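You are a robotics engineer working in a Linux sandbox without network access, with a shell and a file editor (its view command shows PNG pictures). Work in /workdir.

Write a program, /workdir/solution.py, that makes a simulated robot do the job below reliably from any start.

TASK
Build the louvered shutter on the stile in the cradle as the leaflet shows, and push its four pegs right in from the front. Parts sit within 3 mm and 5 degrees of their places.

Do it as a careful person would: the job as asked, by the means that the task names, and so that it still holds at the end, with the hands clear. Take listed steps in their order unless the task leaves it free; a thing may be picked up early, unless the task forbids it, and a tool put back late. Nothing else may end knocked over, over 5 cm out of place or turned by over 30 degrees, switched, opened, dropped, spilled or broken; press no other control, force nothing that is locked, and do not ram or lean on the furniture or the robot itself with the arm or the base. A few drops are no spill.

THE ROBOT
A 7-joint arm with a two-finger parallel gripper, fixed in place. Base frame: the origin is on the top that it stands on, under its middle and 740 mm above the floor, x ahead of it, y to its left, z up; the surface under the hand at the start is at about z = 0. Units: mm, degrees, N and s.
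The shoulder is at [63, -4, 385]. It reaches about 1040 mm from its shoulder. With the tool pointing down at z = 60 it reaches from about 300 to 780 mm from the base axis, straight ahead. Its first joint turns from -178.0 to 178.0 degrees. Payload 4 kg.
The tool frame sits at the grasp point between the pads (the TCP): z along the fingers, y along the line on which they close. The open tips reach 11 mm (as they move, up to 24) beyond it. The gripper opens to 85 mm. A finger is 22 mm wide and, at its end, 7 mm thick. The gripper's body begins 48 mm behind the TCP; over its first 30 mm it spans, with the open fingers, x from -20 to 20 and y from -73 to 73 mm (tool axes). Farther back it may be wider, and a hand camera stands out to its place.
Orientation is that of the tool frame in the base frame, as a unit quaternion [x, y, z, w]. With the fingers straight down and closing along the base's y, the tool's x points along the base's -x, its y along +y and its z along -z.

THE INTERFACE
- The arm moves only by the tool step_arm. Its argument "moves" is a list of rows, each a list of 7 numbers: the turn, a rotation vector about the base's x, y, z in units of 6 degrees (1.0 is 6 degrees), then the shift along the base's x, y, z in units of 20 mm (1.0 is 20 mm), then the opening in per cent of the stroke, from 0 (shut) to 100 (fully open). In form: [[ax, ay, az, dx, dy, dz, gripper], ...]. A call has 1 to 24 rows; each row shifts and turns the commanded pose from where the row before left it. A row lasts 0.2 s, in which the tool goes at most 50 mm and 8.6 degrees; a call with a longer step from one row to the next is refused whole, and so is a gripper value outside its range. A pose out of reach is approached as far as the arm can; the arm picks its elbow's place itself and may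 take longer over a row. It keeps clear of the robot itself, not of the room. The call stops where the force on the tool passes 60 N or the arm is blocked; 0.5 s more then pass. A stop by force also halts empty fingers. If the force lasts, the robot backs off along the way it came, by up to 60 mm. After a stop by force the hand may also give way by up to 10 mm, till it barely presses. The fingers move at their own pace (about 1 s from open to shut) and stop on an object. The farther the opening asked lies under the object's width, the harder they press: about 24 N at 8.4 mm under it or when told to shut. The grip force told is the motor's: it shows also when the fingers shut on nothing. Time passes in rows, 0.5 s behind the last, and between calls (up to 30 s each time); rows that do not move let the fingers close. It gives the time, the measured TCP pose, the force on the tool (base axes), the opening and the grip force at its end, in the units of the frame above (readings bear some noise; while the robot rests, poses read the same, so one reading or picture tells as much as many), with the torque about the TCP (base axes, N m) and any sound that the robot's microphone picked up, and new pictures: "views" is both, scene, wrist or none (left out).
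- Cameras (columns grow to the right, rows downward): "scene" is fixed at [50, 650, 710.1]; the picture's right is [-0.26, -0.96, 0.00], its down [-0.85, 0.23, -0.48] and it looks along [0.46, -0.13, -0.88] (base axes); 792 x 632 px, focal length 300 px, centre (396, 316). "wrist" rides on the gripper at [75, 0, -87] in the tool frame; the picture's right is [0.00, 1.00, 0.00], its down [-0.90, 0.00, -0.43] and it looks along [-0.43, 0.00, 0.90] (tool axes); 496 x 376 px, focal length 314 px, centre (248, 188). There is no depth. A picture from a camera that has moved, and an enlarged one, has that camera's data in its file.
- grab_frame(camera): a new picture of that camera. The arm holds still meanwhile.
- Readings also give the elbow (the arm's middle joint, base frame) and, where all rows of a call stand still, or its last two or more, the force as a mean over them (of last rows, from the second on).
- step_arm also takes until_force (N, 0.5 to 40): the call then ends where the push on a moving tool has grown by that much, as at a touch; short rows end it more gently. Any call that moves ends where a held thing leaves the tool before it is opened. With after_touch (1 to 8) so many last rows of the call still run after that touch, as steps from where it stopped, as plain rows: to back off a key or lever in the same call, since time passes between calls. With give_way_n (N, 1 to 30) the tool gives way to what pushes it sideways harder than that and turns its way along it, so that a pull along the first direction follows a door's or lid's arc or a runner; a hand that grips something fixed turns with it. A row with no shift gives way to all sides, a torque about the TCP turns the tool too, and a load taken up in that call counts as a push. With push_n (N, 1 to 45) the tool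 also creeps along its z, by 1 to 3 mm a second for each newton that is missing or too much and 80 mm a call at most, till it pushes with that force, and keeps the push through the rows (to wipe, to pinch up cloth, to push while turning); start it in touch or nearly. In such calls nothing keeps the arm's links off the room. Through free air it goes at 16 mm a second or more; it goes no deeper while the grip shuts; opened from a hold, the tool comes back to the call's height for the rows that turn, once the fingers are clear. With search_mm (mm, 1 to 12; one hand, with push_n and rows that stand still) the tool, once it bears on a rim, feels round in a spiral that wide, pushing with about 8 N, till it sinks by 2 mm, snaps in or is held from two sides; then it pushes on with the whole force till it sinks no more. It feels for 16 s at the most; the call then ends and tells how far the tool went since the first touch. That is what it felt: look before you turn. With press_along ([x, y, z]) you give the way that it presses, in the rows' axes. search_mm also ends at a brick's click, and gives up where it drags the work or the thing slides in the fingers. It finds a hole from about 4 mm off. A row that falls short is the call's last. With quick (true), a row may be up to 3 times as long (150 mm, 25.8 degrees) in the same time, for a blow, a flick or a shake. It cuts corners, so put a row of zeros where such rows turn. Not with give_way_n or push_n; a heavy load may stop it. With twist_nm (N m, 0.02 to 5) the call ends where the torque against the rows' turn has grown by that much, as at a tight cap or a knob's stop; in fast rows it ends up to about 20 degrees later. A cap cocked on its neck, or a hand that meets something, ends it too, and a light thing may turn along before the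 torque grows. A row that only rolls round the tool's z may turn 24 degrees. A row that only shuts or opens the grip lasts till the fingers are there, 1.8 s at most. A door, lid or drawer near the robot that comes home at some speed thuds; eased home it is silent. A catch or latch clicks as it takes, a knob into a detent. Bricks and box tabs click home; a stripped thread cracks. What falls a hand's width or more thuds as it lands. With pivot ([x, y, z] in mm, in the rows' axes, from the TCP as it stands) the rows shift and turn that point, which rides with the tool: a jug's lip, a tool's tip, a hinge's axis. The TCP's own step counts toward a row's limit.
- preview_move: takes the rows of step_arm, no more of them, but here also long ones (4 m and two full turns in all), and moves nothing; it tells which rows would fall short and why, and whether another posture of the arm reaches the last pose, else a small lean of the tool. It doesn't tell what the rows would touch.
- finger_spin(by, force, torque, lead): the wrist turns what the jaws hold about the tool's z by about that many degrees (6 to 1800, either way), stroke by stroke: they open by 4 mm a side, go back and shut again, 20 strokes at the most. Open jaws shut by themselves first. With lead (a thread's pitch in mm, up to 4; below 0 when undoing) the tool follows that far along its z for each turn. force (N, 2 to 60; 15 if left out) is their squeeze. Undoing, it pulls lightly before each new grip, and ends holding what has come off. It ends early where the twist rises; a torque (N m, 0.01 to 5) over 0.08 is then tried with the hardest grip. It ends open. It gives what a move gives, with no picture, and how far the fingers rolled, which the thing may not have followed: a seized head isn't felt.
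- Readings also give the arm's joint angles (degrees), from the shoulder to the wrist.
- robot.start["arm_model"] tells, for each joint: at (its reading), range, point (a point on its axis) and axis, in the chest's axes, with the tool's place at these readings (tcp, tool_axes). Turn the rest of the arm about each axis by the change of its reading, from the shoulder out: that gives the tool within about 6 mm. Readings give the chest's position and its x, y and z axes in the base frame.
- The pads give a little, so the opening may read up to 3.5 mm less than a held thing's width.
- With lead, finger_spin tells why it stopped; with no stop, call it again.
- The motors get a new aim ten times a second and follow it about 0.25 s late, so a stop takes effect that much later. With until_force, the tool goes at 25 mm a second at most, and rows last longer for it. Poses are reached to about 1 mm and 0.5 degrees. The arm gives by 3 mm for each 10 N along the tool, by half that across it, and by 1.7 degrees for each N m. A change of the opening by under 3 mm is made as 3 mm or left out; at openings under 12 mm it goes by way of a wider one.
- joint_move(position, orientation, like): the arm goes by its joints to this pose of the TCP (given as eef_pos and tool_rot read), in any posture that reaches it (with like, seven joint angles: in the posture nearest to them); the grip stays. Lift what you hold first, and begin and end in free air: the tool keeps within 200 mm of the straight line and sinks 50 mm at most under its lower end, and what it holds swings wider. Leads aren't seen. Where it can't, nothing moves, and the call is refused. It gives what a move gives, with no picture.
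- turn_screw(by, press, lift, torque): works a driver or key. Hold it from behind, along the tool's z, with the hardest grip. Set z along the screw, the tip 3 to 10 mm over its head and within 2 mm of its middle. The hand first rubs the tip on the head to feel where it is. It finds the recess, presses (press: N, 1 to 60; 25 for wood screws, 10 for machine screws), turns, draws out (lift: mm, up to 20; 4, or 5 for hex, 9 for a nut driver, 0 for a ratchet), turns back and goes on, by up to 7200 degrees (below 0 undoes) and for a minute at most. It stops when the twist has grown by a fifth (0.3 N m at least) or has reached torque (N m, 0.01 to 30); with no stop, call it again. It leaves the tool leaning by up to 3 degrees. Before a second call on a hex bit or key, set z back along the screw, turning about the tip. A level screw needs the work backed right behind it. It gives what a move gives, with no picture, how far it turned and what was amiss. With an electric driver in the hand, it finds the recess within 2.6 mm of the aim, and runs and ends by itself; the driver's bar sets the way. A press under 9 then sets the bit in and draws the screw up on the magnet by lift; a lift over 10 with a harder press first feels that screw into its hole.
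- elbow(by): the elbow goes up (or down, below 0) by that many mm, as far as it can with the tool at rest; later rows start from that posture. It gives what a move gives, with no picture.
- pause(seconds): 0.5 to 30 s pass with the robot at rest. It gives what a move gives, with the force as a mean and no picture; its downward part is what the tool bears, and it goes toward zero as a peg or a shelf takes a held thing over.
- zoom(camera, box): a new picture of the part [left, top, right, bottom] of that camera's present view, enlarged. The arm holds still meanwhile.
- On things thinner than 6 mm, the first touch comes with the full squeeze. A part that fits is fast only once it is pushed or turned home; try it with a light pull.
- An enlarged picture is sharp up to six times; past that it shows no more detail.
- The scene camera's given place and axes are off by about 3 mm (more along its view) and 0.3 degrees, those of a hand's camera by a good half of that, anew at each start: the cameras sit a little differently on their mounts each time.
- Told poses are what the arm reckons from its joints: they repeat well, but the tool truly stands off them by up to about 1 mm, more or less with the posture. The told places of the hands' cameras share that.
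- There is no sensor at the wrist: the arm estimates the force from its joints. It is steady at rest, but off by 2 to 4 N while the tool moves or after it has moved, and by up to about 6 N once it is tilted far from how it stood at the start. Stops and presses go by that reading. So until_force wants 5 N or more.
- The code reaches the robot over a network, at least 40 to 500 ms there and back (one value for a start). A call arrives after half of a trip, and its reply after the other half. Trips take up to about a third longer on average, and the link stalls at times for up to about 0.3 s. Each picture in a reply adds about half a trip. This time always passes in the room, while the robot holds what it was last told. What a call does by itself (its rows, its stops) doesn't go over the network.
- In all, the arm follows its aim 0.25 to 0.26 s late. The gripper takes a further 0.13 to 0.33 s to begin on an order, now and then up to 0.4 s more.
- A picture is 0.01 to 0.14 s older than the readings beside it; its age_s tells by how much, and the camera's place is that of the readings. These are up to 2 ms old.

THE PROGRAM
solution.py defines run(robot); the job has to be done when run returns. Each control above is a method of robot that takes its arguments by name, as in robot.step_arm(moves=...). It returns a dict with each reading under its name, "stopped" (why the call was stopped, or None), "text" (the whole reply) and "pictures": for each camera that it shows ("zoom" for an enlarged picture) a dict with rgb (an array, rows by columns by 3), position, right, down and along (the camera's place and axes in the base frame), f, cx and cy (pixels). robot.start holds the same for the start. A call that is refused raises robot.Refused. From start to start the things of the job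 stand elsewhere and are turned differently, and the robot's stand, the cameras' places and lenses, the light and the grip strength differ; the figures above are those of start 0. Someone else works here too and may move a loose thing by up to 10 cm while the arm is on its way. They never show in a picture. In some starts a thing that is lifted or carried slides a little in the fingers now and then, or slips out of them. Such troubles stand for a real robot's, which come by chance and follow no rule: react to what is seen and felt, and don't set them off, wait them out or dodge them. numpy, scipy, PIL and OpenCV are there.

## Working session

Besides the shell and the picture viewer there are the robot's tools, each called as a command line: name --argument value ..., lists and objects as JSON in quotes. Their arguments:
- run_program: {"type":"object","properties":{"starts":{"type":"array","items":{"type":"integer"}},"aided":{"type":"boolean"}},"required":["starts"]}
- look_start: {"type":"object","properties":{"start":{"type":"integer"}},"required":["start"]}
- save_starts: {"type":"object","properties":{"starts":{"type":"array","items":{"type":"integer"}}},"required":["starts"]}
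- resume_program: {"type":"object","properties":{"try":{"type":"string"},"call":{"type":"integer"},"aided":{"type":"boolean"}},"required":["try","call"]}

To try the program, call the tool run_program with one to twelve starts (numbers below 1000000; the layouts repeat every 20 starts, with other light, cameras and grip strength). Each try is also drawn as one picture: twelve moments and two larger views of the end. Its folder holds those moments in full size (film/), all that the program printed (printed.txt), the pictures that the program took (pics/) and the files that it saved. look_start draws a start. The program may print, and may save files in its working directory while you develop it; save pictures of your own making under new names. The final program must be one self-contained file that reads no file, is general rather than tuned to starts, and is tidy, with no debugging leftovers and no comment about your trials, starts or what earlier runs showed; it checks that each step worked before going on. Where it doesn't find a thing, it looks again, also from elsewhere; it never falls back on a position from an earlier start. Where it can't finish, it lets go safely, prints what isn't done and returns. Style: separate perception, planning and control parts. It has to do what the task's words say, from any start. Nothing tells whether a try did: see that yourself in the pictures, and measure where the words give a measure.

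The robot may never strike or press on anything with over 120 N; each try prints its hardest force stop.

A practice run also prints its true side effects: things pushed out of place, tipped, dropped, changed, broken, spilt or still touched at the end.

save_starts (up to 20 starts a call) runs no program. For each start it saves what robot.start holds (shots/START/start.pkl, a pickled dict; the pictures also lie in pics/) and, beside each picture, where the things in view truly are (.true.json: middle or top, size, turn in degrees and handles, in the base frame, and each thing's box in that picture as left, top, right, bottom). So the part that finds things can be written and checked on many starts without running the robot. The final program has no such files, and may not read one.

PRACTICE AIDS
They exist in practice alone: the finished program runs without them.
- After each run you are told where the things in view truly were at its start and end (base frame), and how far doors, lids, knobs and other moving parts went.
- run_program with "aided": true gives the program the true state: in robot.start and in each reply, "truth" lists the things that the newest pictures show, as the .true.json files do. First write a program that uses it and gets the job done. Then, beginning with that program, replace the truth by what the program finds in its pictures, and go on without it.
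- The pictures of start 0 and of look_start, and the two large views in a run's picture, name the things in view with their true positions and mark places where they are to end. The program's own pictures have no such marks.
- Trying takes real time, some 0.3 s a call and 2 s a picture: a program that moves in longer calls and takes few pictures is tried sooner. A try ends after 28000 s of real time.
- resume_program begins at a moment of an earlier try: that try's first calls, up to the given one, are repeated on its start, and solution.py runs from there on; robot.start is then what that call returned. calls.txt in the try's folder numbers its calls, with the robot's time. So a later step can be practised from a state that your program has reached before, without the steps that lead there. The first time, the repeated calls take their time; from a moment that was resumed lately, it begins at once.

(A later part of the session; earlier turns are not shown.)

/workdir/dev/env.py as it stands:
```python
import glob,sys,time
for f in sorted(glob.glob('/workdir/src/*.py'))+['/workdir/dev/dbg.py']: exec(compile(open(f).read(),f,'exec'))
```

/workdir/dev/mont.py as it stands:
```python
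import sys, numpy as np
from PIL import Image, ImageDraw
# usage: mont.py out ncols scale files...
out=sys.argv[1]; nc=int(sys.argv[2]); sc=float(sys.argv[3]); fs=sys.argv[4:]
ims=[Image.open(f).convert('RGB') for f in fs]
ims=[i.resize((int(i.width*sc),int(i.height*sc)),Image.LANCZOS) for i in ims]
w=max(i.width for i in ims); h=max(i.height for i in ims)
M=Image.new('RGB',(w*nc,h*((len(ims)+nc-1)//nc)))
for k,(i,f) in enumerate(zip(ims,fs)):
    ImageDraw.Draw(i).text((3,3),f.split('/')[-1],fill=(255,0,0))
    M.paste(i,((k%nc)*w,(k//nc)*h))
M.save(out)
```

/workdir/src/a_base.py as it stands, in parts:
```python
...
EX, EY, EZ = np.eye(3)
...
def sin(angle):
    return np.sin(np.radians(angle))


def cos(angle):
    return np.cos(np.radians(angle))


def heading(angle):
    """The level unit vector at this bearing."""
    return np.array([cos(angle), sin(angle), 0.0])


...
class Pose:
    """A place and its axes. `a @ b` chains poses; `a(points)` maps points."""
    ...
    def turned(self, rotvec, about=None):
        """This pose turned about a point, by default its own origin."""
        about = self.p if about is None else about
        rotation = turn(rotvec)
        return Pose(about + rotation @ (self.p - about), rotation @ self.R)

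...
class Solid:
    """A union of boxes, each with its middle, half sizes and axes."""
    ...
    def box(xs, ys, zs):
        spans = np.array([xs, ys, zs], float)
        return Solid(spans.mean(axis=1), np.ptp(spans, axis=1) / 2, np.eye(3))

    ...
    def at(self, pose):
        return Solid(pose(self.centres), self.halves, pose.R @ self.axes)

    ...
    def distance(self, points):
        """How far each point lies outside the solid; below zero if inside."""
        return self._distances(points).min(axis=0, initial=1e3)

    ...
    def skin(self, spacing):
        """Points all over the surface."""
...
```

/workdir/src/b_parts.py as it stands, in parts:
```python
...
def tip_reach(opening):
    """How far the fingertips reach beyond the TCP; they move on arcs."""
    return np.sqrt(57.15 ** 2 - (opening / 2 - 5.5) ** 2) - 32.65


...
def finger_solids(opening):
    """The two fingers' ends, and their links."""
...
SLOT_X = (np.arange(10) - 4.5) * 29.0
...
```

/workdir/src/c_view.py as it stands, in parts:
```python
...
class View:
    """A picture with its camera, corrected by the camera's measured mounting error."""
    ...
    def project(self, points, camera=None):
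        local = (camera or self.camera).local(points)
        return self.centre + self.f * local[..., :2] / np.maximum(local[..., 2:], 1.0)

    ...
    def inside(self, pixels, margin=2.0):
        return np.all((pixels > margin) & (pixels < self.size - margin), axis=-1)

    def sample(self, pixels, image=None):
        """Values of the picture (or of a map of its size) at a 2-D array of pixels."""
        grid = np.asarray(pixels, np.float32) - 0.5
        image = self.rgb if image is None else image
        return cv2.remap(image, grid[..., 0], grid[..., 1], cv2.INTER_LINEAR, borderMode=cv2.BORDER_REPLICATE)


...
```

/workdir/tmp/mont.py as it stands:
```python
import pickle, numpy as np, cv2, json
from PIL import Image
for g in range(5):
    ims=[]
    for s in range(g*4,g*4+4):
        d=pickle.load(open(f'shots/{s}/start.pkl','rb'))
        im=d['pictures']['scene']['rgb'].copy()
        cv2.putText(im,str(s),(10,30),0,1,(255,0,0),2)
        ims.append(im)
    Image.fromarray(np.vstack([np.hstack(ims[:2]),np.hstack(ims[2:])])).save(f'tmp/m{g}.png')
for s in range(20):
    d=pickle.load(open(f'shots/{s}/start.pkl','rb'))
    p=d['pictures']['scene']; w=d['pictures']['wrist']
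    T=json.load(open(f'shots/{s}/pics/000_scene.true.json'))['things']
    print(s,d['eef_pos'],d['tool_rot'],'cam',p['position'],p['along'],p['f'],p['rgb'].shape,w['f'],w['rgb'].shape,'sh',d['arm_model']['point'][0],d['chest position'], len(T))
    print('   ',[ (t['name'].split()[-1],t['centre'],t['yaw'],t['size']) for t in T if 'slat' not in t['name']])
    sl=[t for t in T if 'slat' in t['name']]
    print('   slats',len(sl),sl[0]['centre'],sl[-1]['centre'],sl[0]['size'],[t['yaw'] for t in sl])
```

run_program --starts '[0,1,7,10]' --aided true

```text
start 0: the program ran to its end; ended at 32 s after 15 calls; force stops 0; side effects: none; picture: runs/012_start0/film.png
truly, at the start (base frame, mm): upper shutter stile middle [213.0, -181.0, 18.0], turned -170.0 degrees; tenoned shutter rail middle [408.0, 538.0, 15.0], turned 112.0 degrees; tenoned shutter rail middle [399.0, 676.0, 15.0], turned 77.0 degrees; louver slat middle [396.0, -91.0, 15.0], turned 93.0 degrees; louver slat middle [429.0, -23.0, 15.0], turned 88.0 degrees; louver slat middle [418.0, 30.0, 15.0], turned 90.0 degrees; louver slat middle [420.0, 95.0, 15.0], turned 90.0 degrees; louver slat middle [396.0, 146.0, 15.0], turned 90.0 degrees; louver slat middle [399.0, 209.0, 15.0], turned 86.0 degrees; louver slat middle [410.0, 265.0, 15.0], turned 88.0 degrees; louver slat middle [405.0, 337.0, 15.0], turned 93.0 degrees; louver slat middle [418.0, 390.0, 15.0], turned 92.0 degrees; louver slat middle [418.0, 450.0, 15.0], turned 89.0 degrees; square walnut peg middle [277.0, 477.0, 8.0], turned -82.0 degrees; square walnut peg middle [253.0, 550.0, 8.0], turned 103.0 degrees; square walnut peg middle [236.0, 638.0, 8.0], turned 85.0 degrees
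truly, at the end (base frame, mm): upper shutter stile middle [213.0, -181.0, 18.0], turned -170.0 degrees; tenoned shutter rail middle [408.0, 538.0, 15.0], turned 112.0 degrees; tenoned shutter rail middle [399.0, 676.0, 15.0], turned 77.0 degrees; louver slat middle [396.0, -91.0, 15.0], turned 93.0 degrees; louver slat middle [429.0, -23.0, 15.0], turned 88.0 degrees; louver slat middle [418.0, 30.0, 15.0], turned 90.0 degrees; louver slat middle [420.0, 95.0, 15.0], turned 90.0 degrees; louver slat middle [396.0, 146.0, 15.0], turned 90.0 degrees; louver slat middle [399.0, 209.0, 15.0], turned 86.0 degrees; louver slat middle [410.0, 265.0, 15.0], turned 88.0 degrees; louver slat middle [405.0, 337.0, 15.0], turned 93.0 degrees; louver slat middle [418.0, 390.0, 15.0], turned 92.0 degrees; louver slat middle [418.0, 450.0, 15.0], turned 89.0 degrees; square walnut peg middle [277.0, 477.0, 8.0], turned -82.0 degrees; square walnut peg middle [253.0, 550.0, 8.0], turned 103.0 degrees; square walnut peg middle [236.0, 638.0, 8.0], turned 85.0 degrees
go [ 30.  -4.   0. 105.   0.  59.  -0.] -> [ 35.  -4.   5. 106.   1.  59.  -1.] True rows 21 dt 5.1 err [-0.45  0.44 -0.06] rv [-0.06  0.03  0.34]
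go [-35. -12.   0. 116.  -9.  55.  25.] -> [ 15. -18.  36. 118.   8.  55.   5.] True rows 9 dt 3.3 err [-0.75  0.53 -0.26] rv [0.31 0.15 0.17]
go [ 47. -10.   0. 115.  12.  56. -33.] -> [ 32. -10. -12. 114.   9.  55. -29.] True rows 10 dt 3.7 err [-0.31 -0.26 -0.08] rv [ 0.01  0.21 -0.09]
go [ 75.  29.   0.  67.  15.  68. -45.] -> [ 65.  31. -18.  66.  26.  70. -51.] True rows 10 dt 3.5 err [ 0.49 -1.    0.45] rv [-0.04 -0.07  0.02]
go [ 51.  10.   0. 140.  31.  23. -79.] -> [ 49.  10.  -2. 140.  32.  23. -79.] True rows 12 dt 4.0 err [-0.16  0.    0.12] rv [ 0.36  0.06 -0.07]
go [  51.   20.    0.  124.   16.   47. -142.] -> [  60.   20.   12.  124.   10.   46. -136.] True rows 11 dt 3.6 err [-0.44  0.43 -0.27] rv [-0.18 -0.01  0.08]
go [ 25.  11.   0. 140. -31.  24.  83.] -> [-16.  17. -49. 139.   3.  20.  47.] True rows 23 dt 6.1 err [ 0.53  0.43 -0.53] rv [-0.02  0.26 -0.26]

start 1: the program ran to its end; ended at 28 s after 15 calls; force stops 0; side effects: none; picture: runs/012_start1/film.png
truly, at the start (base frame, mm): upper shutter stile middle [10.0, -273.0, 18.0], turned 128.0 degrees; tenoned shutter rail middle [694.0, 165.0, 15.0], turned 40.0 degrees; tenoned shutter rail middle [751.0, 241.0, 15.0], turned 53.0 degrees; louver slat middle [227.0, -310.0, 15.0], turned 45.0 degrees; louver slat middle [269.0, -239.0, 15.0], turned 46.0 degrees; louver slat middle [317.0, -204.0, 15.0], turned 45.0 degrees; louver slat middle [340.0, -150.0, 15.0], turned 45.0 degrees; louver slat middle [411.0, -132.0, 15.0], turned 43.0 degrees; louver slat middle [448.0, -83.0, 15.0], turned 45.0 degrees; louver slat middle [479.0, -32.0, 15.0], turned 46.0 degrees; louver slat middle [540.0, -2.0, 15.0], turned 42.0 degrees; louver slat middle [572.0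, 47.0, 15.0], turned 42.0 degrees; louver slat middle [641.0, 107.0, 15.0], turned 51.0 degrees; square walnut peg middle [548.0, 203.0, 8.0], turned -145.0 degrees; square walnut peg middle [547.0, 300.0, 8.0], turned 25.0 degrees; square walnut peg middle [605.0, 267.0, 8.0], turned 39.0 degrees
truly, at the end (base frame, mm): upper shutter stile middle [10.0, -273.0, 18.0], turned 128.0 degrees; tenoned shutter rail middle [694.0, 165.0, 15.0], turned 40.0 degrees; tenoned shutter rail middle [751.0, 241.0, 15.0], turned 53.0 degrees; louver slat middle [227.0, -310.0, 15.0], turned 45.0 degrees; louver slat middle [269.0, -239.0, 15.0], turned 46.0 degrees; louver slat middle [317.0, -204.0, 15.0], turned 45.0 degrees; louver slat middle [340.0, -150.0, 15.0], turned 45.0 degrees; louver slat middle [411.0, -132.0, 15.0], turned 43.0 degrees; louver slat middle [448.0, -83.0, 15.0], turned 45.0 degrees; louver slat middle [479.0, -32.0, 15.0], turned 46.0 degrees; louver slat middle [540.0, -2.0, 15.0], turned 42.0 degrees; louver slat middle [572.0, 47.0, 15.0], turned 42.0 degrees; louver slat middle [641.0, 107.0, 15.0], turned 51.0 degrees; square walnut peg middle [548.0, 203.0, 8.0], turned -145.0 degrees; square walnut peg middle [547.0, 300.0, 8.0], turned 25.0 degrees; square walnut peg middle [605.0, 267.0, 8.0], turned 39.0 degrees
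go [ 30.  -4.   0. 105.   0.  59.  -0.] -> [ 30.  -4.   1. 106.  -0.  58.   0.] True rows 29 dt 7.2 err [-0.21 -0.13 -0.08] rv [ 0.08  0.3  -0.15]
go [-81. -15.   0. 118. -10.  56.  26.] -> [-16. -25.  40. 119.  19.  59.  -8.] True rows 16 dt 4.2 err [-0.68  0.59  0.2 ] rv [ 0.19 -0.01  0.08]
go [  5. -11.   0. 115.  13.  57. -36.] -> [  1. -11.  -4. 116.  12.  56. -35.] True rows 10 dt 3.1 err [-0.67 -0.07  0.42] rv [-0.17  0.13 -0.  ]
go [ 32.  30.   0.  66.  16.  68. -46.] -> [ 25.  30. -12.  66.  23.  70. -50.] True rows 10 dt 3.8 err [0.07 0.59 0.5 ] rv [-0.01 -0.24  0.05]
go [ 10.  10.   0. 141.  32.  24. -84.] -> [ 15.  10.   5. 141.  30.  23. -82.] True rows 12 dt 4.1 err [-0.57  0.35  0.52] rv [-0.1   0.08  0.05]
go [   9.   20.    0.  124.   15.   47. -145.] -> [  23.   20.   19.  125.    7.   46. -136.] True rows 11 dt 3.2 err [-0.14  0.11  0.43] rv [-0.01  0.16  0.11]
no posture [338.58 -14.87 226.55]

start 7: the program ran to its end; ended at 19 s after 12 calls; force stops 0; side effects: none; picture: runs/012_start7/film.png
truly, at the start (base frame, mm): upper shutter stile middle [141.0, -212.0, 18.0], turned 159.0 degrees; tenoned shutter rail middle [272.0, 545.0, 15.0], turned 84.0 degrees; tenoned shutter rail middle [301.0, 649.0, 15.0], turned 85.0 degrees; louver slat middle [308.0, -90.0, 15.0], turned 93.0 degrees; louver slat middle [335.0, -30.0, 15.0], turned 84.0 degrees; louver slat middle [318.0, 30.0, 15.0], turned 90.0 degrees; louver slat middle [311.0, 100.0, 15.0], turned 90.0 degrees; louver slat middle [327.0, 153.0, 15.0], turned 88.0 degrees; louver slat middle [335.0, 219.0, 15.0], turned 90.0 degrees; louver slat middle [316.0, 269.0, 15.0], turned 91.0 degrees; louver slat middle [304.0, 322.0, 15.0], turned 86.0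 degrees; louver slat middle [307.0, 387.0, 15.0], turned 94.0 degrees; louver slat middle [320.0, 462.0, 15.0], turned 83.0 degrees; square walnut peg middle [153.0, 473.0, 8.0], turned 103.0 degrees; square walnut peg middle [141.0, 539.0, 8.0], turned 87.0 degrees; square walnut peg middle [144.0, 607.0, 8.0], turned -40.0 degrees
truly, at the end (base frame, mm): upper shutter stile middle [141.0, -212.0, 18.0], turned 159.0 degrees; tenoned shutter rail middle [272.0, 545.0, 15.0], turned 84.0 degrees; tenoned shutter rail middle [301.0, 649.0, 15.0], turned 85.0 degrees; louver slat middle [308.0, -90.0, 15.0], turned 93.0 degrees; louver slat middle [335.0, -30.0, 15.0], turned 84.0 degrees; louver slat middle [318.0, 30.0, 15.0], turned 90.0 degrees; louver slat middle [311.0, 100.0, 15.0], turned 90.0 degrees; louver slat middle [327.0, 153.0, 15.0], turned 88.0 degrees; louver slat middle [335.0, 219.0, 15.0], turned 90.0 degrees; louver slat middle [316.0, 269.0, 15.0], turned 91.0 degrees; louver slat middle [304.0, 322.0, 15.0], turned 86.0 degrees; louver slat middle [307.0, 387.0, 15.0], turned 94.0 degrees; louver slat middle [320.0, 462.0, 15.0], turned 83.0 degrees; square walnut peg middle [153.0, 473.0, 8.0], turned 103.0 degrees; square walnut peg middle [141.0, 539.0, 8.0], turned 87.0 degrees; square walnut peg middle [144.0, 607.0, 8.0], turned -40.0 degrees
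go [ 30.  -4.   0. 105.   0.  59.  -0.] -> [  6.  -4. -21. 105.  -3.  59.   3.] True rows 21 dt 5.0 err [0.18 0.48 0.17] rv [ 0.06 -0.04  0.47]
no posture [ 253.27 -142.78  431.24]
go [ 67. -18.   0. 120.  17.  62. -48.] -> [ 14. -23. -32. 120.  -5.  59. -18.] True rows 5 dt 3.0 err [-0.38  0.54  0.1 ] rv [-0.16  0.31 -0.02]
go [ 85.  27.   0.  70.  17.  68. -51.] -> [ 63.  32. -41.  70.  41.  75. -66.] True rows 10 dt 3.5 err [-0.88 -0.61  0.66] rv [0.14 0.04 0.14]
no posture [188.23 186.   226.55]
go [  67.   16.    0.  131.   11.   46. -156.] -> [  54.   17.  -15.  131.   17.   47. -162.] True rows 16 dt 5.3 err [0.5  0.12 0.39] rv [-0.04  0.18  0.17]
no posture [187.21 187.21 226.55]

start 10: the program ran to its end; ended at 29 s after 15 calls; force stops 0; side effects: none; picture: runs/012_start10/film.png
truly, at the start (base frame, mm): upper shutter stile middle [178.0, -199.0, 18.0], turned -169.0 degrees; tenoned shutter rail middle [417.0, 575.0, 15.0], turned 97.0 degrees; tenoned shutter rail middle [385.0, 710.0, 15.0], turned 86.0 degrees; louver slat middle [351.0, -72.0, 12.0], turned 113.0 degrees; louver slat middle [402.0, 29.0, 15.0], turned 87.0 degrees; louver slat middle [418.0, 80.0, 15.0], turned 90.0 degrees; louver slat middle [421.0, 134.0, 15.0], turned 95.0 degrees; louver slat middle [438.0, 210.0, 15.0], turned 91.0 degrees; louver slat middle [434.0, 265.0, 15.0], turned 93.0 degrees; louver slat middle [430.0, 324.0, 15.0], turned 93.0 degrees; louver slat middle [418.0, 380.0, 15.0], turned 90.0 degrees; louver slat middle [412.0, 441.0, 15.0], turned 91.0 degrees; louver slat middle [423.0, 493.0, 15.0], turned 89.0 degrees; square walnut peg middle [166.0, 493.0, 8.0], turned -68.0 degrees; square walnut peg middle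 [226.0, 586.0, 8.0], turned 59.0 degrees; square walnut peg middle [165.0, 632.0, 8.0], turned 97.0 degrees
truly, at the end (base frame, mm): upper shutter stile middle [178.0, -199.0, 18.0], turned -169.0 degrees; tenoned shutter rail middle [417.0, 575.0, 15.0], turned 97.0 degrees; tenoned shutter rail middle [385.0, 710.0, 15.0], turned 86.0 degrees; louver slat middle [351.0, -72.0, 12.0], turned 113.0 degrees; louver slat middle [402.0, 29.0, 15.0], turned 87.0 degrees; louver slat middle [418.0, 80.0, 15.0], turned 90.0 degrees; louver slat middle [421.0, 134.0, 15.0], turned 95.0 degrees; louver slat middle [438.0, 210.0, 15.0], turned 91.0 degrees; louver slat middle [434.0, 265.0, 15.0], turned 93.0 degrees; louver slat middle [430.0, 324.0, 15.0], turned 93.0 degrees; louver slat middle [418.0, 380.0, 15.0], turned 90.0 degrees; louver slat middle [412.0, 441.0, 15.0], turned 91.0 degrees; louver slat middle [423.0, 493.0, 15.0], turned 89.0 degrees; square walnut peg middle [166.0, 493.0, 8.0], turned -68.0 degrees; lower shutter stile middle [265.0, 260.0, 36.0], turned 90.0 degrees; leaflet middle [-18.0, 471.0, 133.0], turned 79.0 degrees
go [ 30.  -4.   0. 105.  -0.  59.   0.] -> [ 50.  -5.  19. 106.   2.  59.  -2.] True rows 21 dt 4.9 err [-0.27  0.04 -0.21] rv [0.07 0.06 0.25]
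go [-22. -15.   0. 119.  -6.  55.  16.] -> [ 30. -22.  34. 120.  16.  57. -11.] True rows 8 dt 3.3 err [ 0.92 -0.16  0.3 ] rv [-0.21  0.22  0.15]
go [ 53.  -3.   0. 109.  14.  56. -37.] -> [ 49.  -3.  -3. 109.  13.  56. -36.] True rows 10 dt 3.7 err [ 0.9   0.66 -0.24] rv [ 0.13 -0.14 -0.06]
go [ 76.  39.   0.  51.  15.  74. -43.] -> [ 73.  39.  -6.  50.  19.  75. -45.] True rows 10 dt 3.0 err [-0.55  1.07  0.47] rv [-0.13 -0.18 -0.09]
go [ 58.  15.   0. 132.  28.  27. -82.] -> [ 64.  15.   8. 132.  24.  26. -77.] True rows 12 dt 4.1 err [ 0.5   0.   -0.02] rv [-0.07  0.06 -0.36]
go [  56.   25.    0.  115.   13.   52. -145.] -> [  73.   26.   23.  115.    2.   50. -132.] True rows 11 dt 3.2 err [-0.38 -0.35  0.06] rv [ 0.15 -0.14  0.12]
go [ 37.  14.   0. 134. -27.  23.  68.] -> [  6.  18. -37. 133.   4.  20.  36.] True rows 22 dt 5.3 err [-0.13  0.4   0.33] rv [-0.08  0.18 -0.44]
```

```bash
cd /workdir; ls runs/012_start0/pics; python3 dev/mont.py tmp/o.png 4 0.9 $(ls runs/012_start0/pics/*wrist.png | sed -n 2,5p) $(ls runs/012_start1/pics/*wrist.png | sed -n 2,5p) $(ls runs/012_start10/pics/*wrist.png | sed -n 2,8p); grep -l leaflet shots/*/pics/*.true.json | head -30; python3 - <<'EOF'
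import json,glob
for s in range(20):
  for f in glob.glob(f'/workdir/shots/{s}/pics/*.true.json'):
    T=json.load(open(f))
    for t in (T if isinstance(T,list) else T['things']):
        if 'leaflet' in t['name'] or 'lower' in t['name'] or 'cradle' in t['name']: print(s,{k:v for k,v in t.items() if k!='box'})
EOF
```

```text
000_scene.json
000_scene.png
000_wrist.json
000_wrist.png
004_wrist.json
004_wrist.png
006_wrist.json
006_wrist.png
009_wrist.json
009_wrist.png
011_wrist.json
011_wrist.png
014_wrist.json
014_wrist.png
016_wrist.json
016_wrist.png
019_wrist.json
019_wrist.png
```

View /workdir/tmp/o.png

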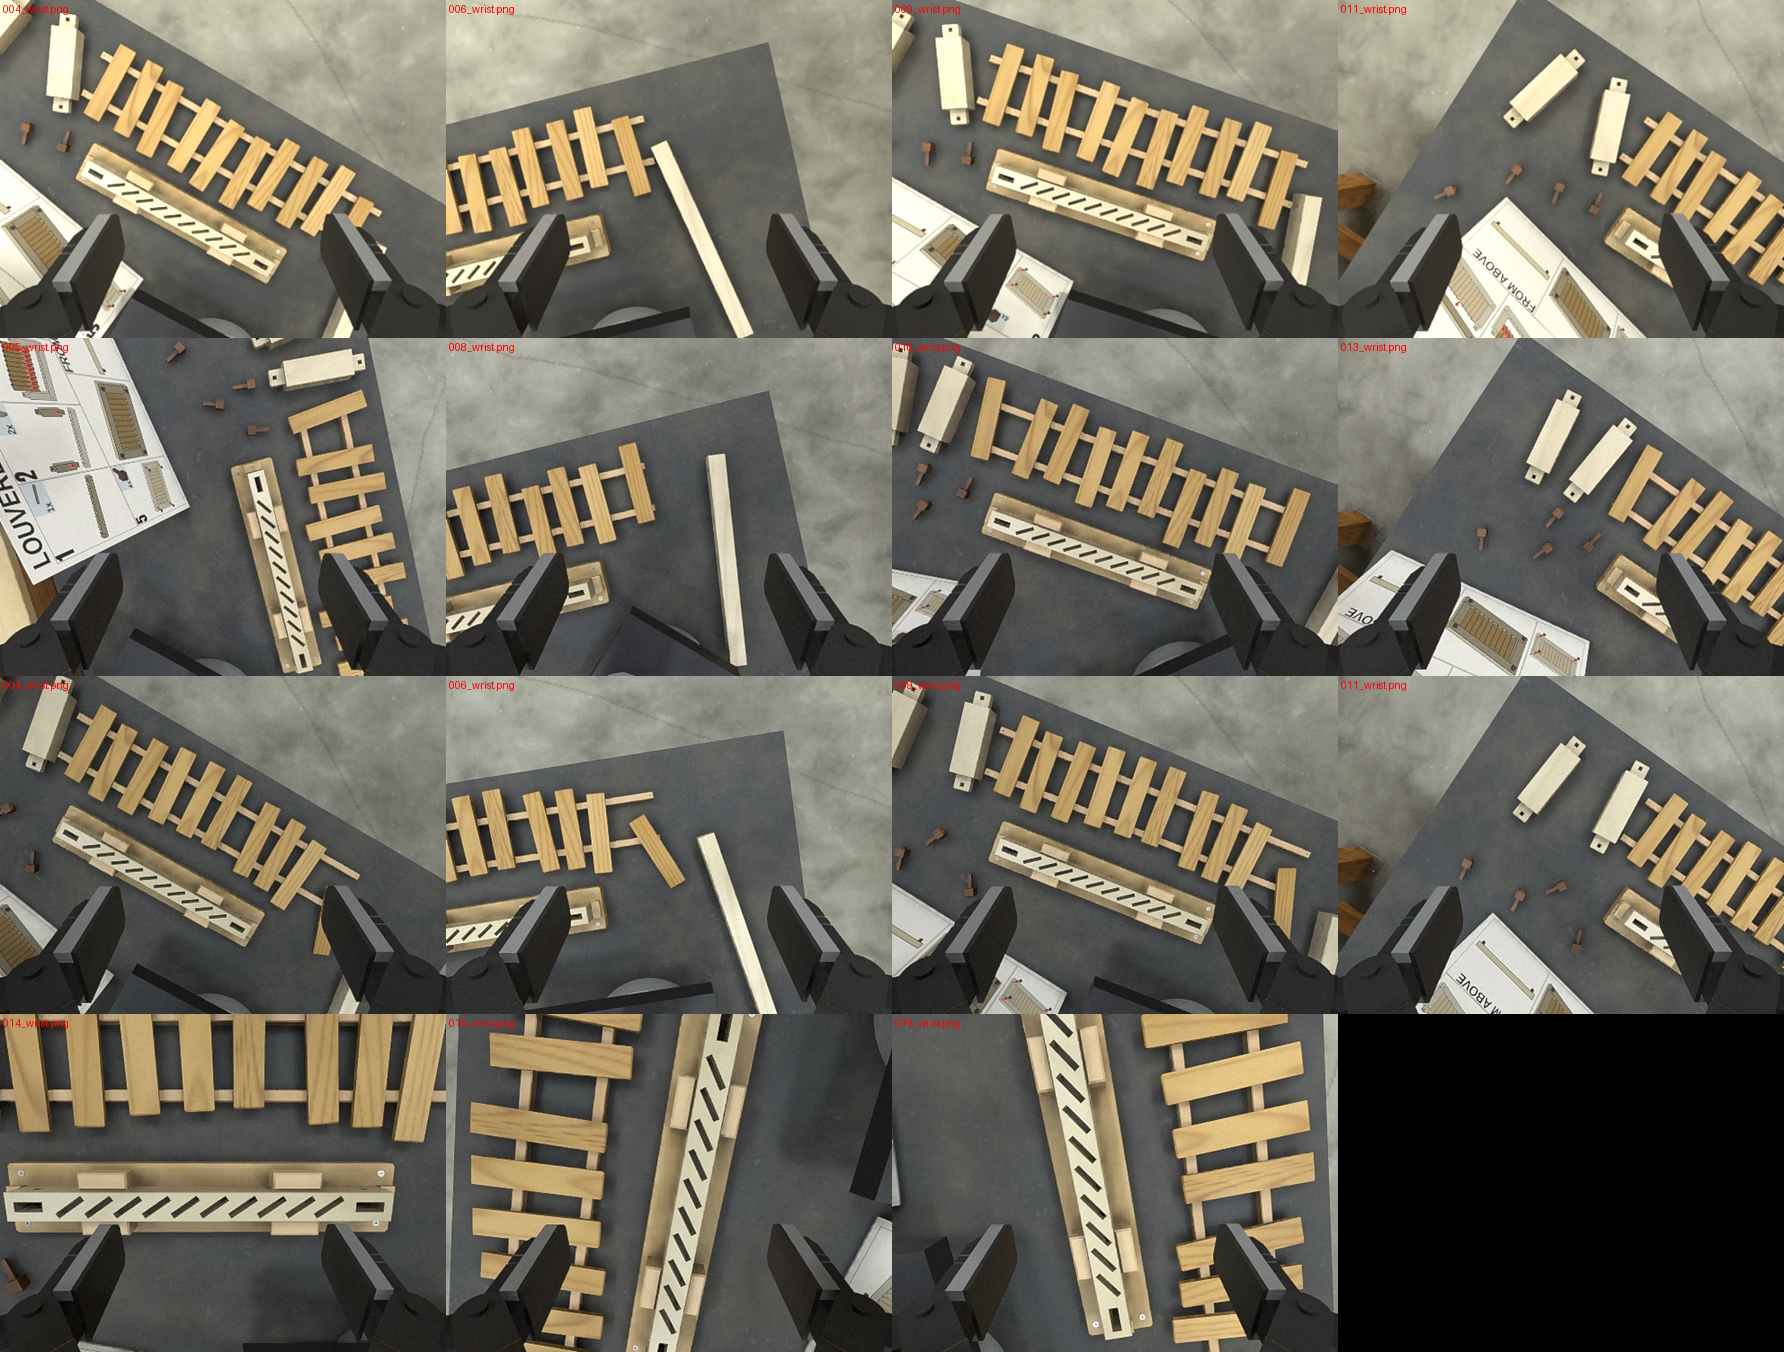

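```bash
cd /workdir; cat >> dev/env.py <<'EOF'
import json
def truth(s):
    out={}
    for f in sorted(glob.glob(f'/workdir/shots/{s}/pics/*.true.json')):
        T=json.load(open(f))
        for t in (T if isinstance(T,list) else T['things']): out[(t['name'],tuple(t['centre']))]=t
    return list(out.values())
def start(s): return pickle.load(open(f'/workdir/shots/{s}/start.pkl','rb'))
EOF
cat > tmp/t.py <<'EOF'
exec(open('/workdir/dev/env.py').read())
for s in range(20):
  for cam in ('wrist','scene'):
    v=View(start(s)['pictures'][cam]); T=truth(s); row=[]
    S=np.array([t['centre'] for t in T if 'slat' in t['name']]); 
    for kind,top in (('slat',3),('rail',15),('upper',18),('peg',4)):
        c=[v.sample(v.project(np.array(t['centre'])+[0,0,top])[None,None])[0,0] for t in T if kind in t['name'] and v.inside(v.project(np.array(t['centre'])+[0,0,top]))]
        row.append(np.median(c,axis=0).astype(int) if c else '-')
    mid=(S[1:]+S[:-1])/2*[1,1,0]; px=v.project(mid); px=px[v.inside(px)]
    tb=np.median(v.sample(px[None])[0],axis=0).astype(int) if len(px) else '-'
    if cam=='wrist' : print(s,cam,*row,'table',tb)
EOF
python3 tmp/t.py
```

```text
0 wrist [237 192 119] [241 230 191] - [110  84  65] table [89 88 77]
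1 wrist [211 177 118] [232 224 195] - - table [76 73 74]
2 wrist [224 186 120] [144 137 119] - [121  99  82] table [88 88 82]
3 wrist [198 167 107] [222 214 185] - [98 81 69] table [76 78 76]
4 wrist [229 184 117] - - - table [90 80 73]
5 wrist [219 184 122] - - - table [78 80 74]
6 wrist [188 161 105] [209 205 176] - [92 79 68] table [64 66 65]
7 wrist - - - - table -
8 wrist [200 165 104] - - - table [108  99  77]
9 wrist [190 166 112] - - - table [62 69 75]
10 wrist [170 144  94] [137 136 123] - [88 74 63] table [52 53 54]
11 wrist [197 168 110] - - - table [66 69 69]
12 wrist [196 171 116] [207 207 184] - [79 67 57] table [69 74 74]
13 wrist [184 154 100] [114 111  98] - [104  85  74] table [67 71 71]
14 wrist [180 151 100] - - - table [71 74 77]
15 wrist - - - - table -
16 wrist [214 183 126] [232 223 197] - [108  90  79] table [79 81 82]
17 wrist [191 161 104] [188 181 154] - [92 73 60] table [68 69 65]
18 wrist [198 162 103] [227 215 182] - - table [78 70 69]
19 wrist [195 159 100] [238 228 198] - [96 79 71] table [74 76 75]
```

```bash
cd /workdir; cat > tmp/t.py <<'EOF'
exec(open('/workdir/dev/env.py').read())
# stile frame: x=u, y=-v, origin at top face. n=(0.574,-0.819)
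n=heading(-55); w=heading(35)
rail=Solid.box((-22.5,22.5),(-15,15),(0,124))+Solid.box((-14,14),(-5,5),(124,151))
rails=rail.at(Pose([172,0,0]))+rail.at(Pose([-172,0,0]))
def grasp(along,h,lean,opening):
    R=np.column_stack([[cos(lean),0,sin(lean)],-EY,[sin(lean),0,-cos(lean)]])
    return Pose(np.array([along,0,h])-R[:,2]*(tip_reach(opening)-11),R)
def stand(k,lift,tw=0,tn=0):
    tip=np.array([SLOT_X[k],0,-12+lift]); P=Pose(tip+EZ*73.5,np.column_stack([-EZ,np.cross(n,-EZ),n]))
    return P.turned(np.cross(EZ,w)*tw+np.cross(EZ,n)*tn,tip)
e,l=finger_solids(36); sk=np.vstack([e.skin(2.0),l.skin(3.0)])
slat=Solid.box((-73.5,73.5),(-16,16),(-3,3))
for k in (9,0):
  for lean in (55,65,75,80):
    for lift,tw,tn in ((0,0,0),(4,0,0),(8,0,0),(4,-2,-1),(8,-3,-2),(8,-4,-3)):
        if k==0: tw,tn=-tw,0
        best=[]
        for h in (0,3,6):
            dd=None
            for d in np.arange(-6,25,1.0):
                T=stand(k,lift,tw,tn)@grasp(-73.5+d,h,lean,32)
                if rails.distance(T(sk)).min()>1.5: dd=d
                else: break
            if dd is None: best.append('   -   '); continue
            T=stand(k,lift,tw,tn)@grasp(-73.5+dd,h,lean,32)
            nb=slat.at(stand(8 if k==9 else 5,0,0,-3.2)).distance(T(sk)).min()
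            best.append(f'd={dd:3.0f}({nb:4.1f})')
        print(k,lean,(lift,tw,tn),*best)
EOF
python3 tmp/t.py
```

```text
9 55 (0, 0, 0)    -       -       -   
9 55 (4, 0, 0)    -       -       -   
9 55 (8, 0, 0)    -       -       -   
9 55 (4, -2, -1) d= -6( 7.7)    -       -   
9 55 (8, -3, -2) d=  2( 2.4) d= -1( 6.6) d= -5(11.6)
9 55 (8, -4, -3) d=  7(-0.6) d=  3( 2.4) d= -1( 6.5)
9 65 (0, 0, 0)    -       -       -   
9 65 (4, 0, 0)    -       -       -   
9 65 (8, 0, 0)    -       -       -   
9 65 (4, -2, -1) d= -1( 4.8)    -       -   
9 65 (8, -3, -2) d= 10( 2.3) d=  3( 5.5) d= -3( 9.4)
9 65 (8, -4, -3) d= 13(-0.0) d= 10( 3.0) d=  5( 6.0)
9 75 (0, 0, 0)    -       -       -   
9 75 (4, 0, 0)    -       -       -   
9 75 (8, 0, 0)    -       -       -   
9 75 (4, -2, -1) d=  1( 5.8) d= -3( 8.9)    -   
9 75 (8, -3, -2) d= 10( 3.3) d=  5( 6.5) d=  1( 9.5)
9 75 (8, -4, -3) d= 12( 1.1) d= 12( 4.1) d=  9( 7.1)
9 80 (0, 0, 0)    -       -       -   
9 80 (4, 0, 0)    -       -       -   
9 80 (8, 0, 0)    -       -       -   
9 80 (4, -2, -1) d=  2( 6.4) d=  2( 9.4)    -   
9 80 (8, -3, -2) d=  7( 4.1) d=  6( 7.1) d=  6(10.1)
9 80 (8, -4, -3) d= 12( 1.8) d= 12( 4.8) d=  7( 7.8)
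0 55 (0, 0, 0)    -       -    d= -1(64.5)
0 55 (4, 0, 0)    -       -    d=  3(64.5)
0 55 (8, 0, 0)    -       -    d=  7(64.5)
0 55 (4, 2, 0) d=  3(61.1) d=  5(58.8) d=  7(56.6)
0 55 (8, 3, 0) d=  9(57.4) d= 11(55.0) d= 14(52.3)
0 55 (8, 4, 0) d= 12(53.0) d= 14(50.6) d= 16(48.4)
0 65 (0, 0, 0)    -       -    d=  0(69.7)
0 65 (4, 0, 0)    -       -    d=  4(69.7)
0 65 (8, 0, 0)    -       -    d=  8(69.7)
0 65 (4, 2, 0) d=  4(67.4) d=  5(65.3) d=  6(63.3)
0 65 (8, 3, 0) d=  9(64.5) d= 11(61.9) d= 12(59.9)
0 65 (8, 4, 0) d= 11(61.0) d= 13(58.4) d= 14(56.3)
0 75 (0, 0, 0)    -       -    d=  0(74.6)
0 75 (4, 0, 0)    -       -    d=  4(74.6)
0 75 (8, 0, 0)    -       -    d=  8(74.6)
0 75 (4, 2, 0) d=  4(73.3) d=  5(71.1) d=  5(69.3)
0 75 (8, 3, 0) d=  9(70.6) d= 10(68.3) d= 11(66.1)
0 75 (8, 4, 0) d= 10(67.9) d= 11(65.5) d= 14(62.5)
0 80 (0, 0, 0)    -    d= -1(78.9) d= -1(77.0)
0 80 (4, 0, 0)    -    d=  3(78.9) d=  3(77.0)
0 80 (8, 0, 0)    -    d=  7(78.9) d=  7(77.0)
0 80 (4, 2, 0) d=  4(76.0) d=  4(73.9) d=  5(71.6)
0 80 (8, 3, 0) d=  9(73.6) d=  9(71.5) d= 10(69.1)
0 80 (8, 4, 0) d=  9(71.4) d= 10(68.9) d= 14(65.4)
```

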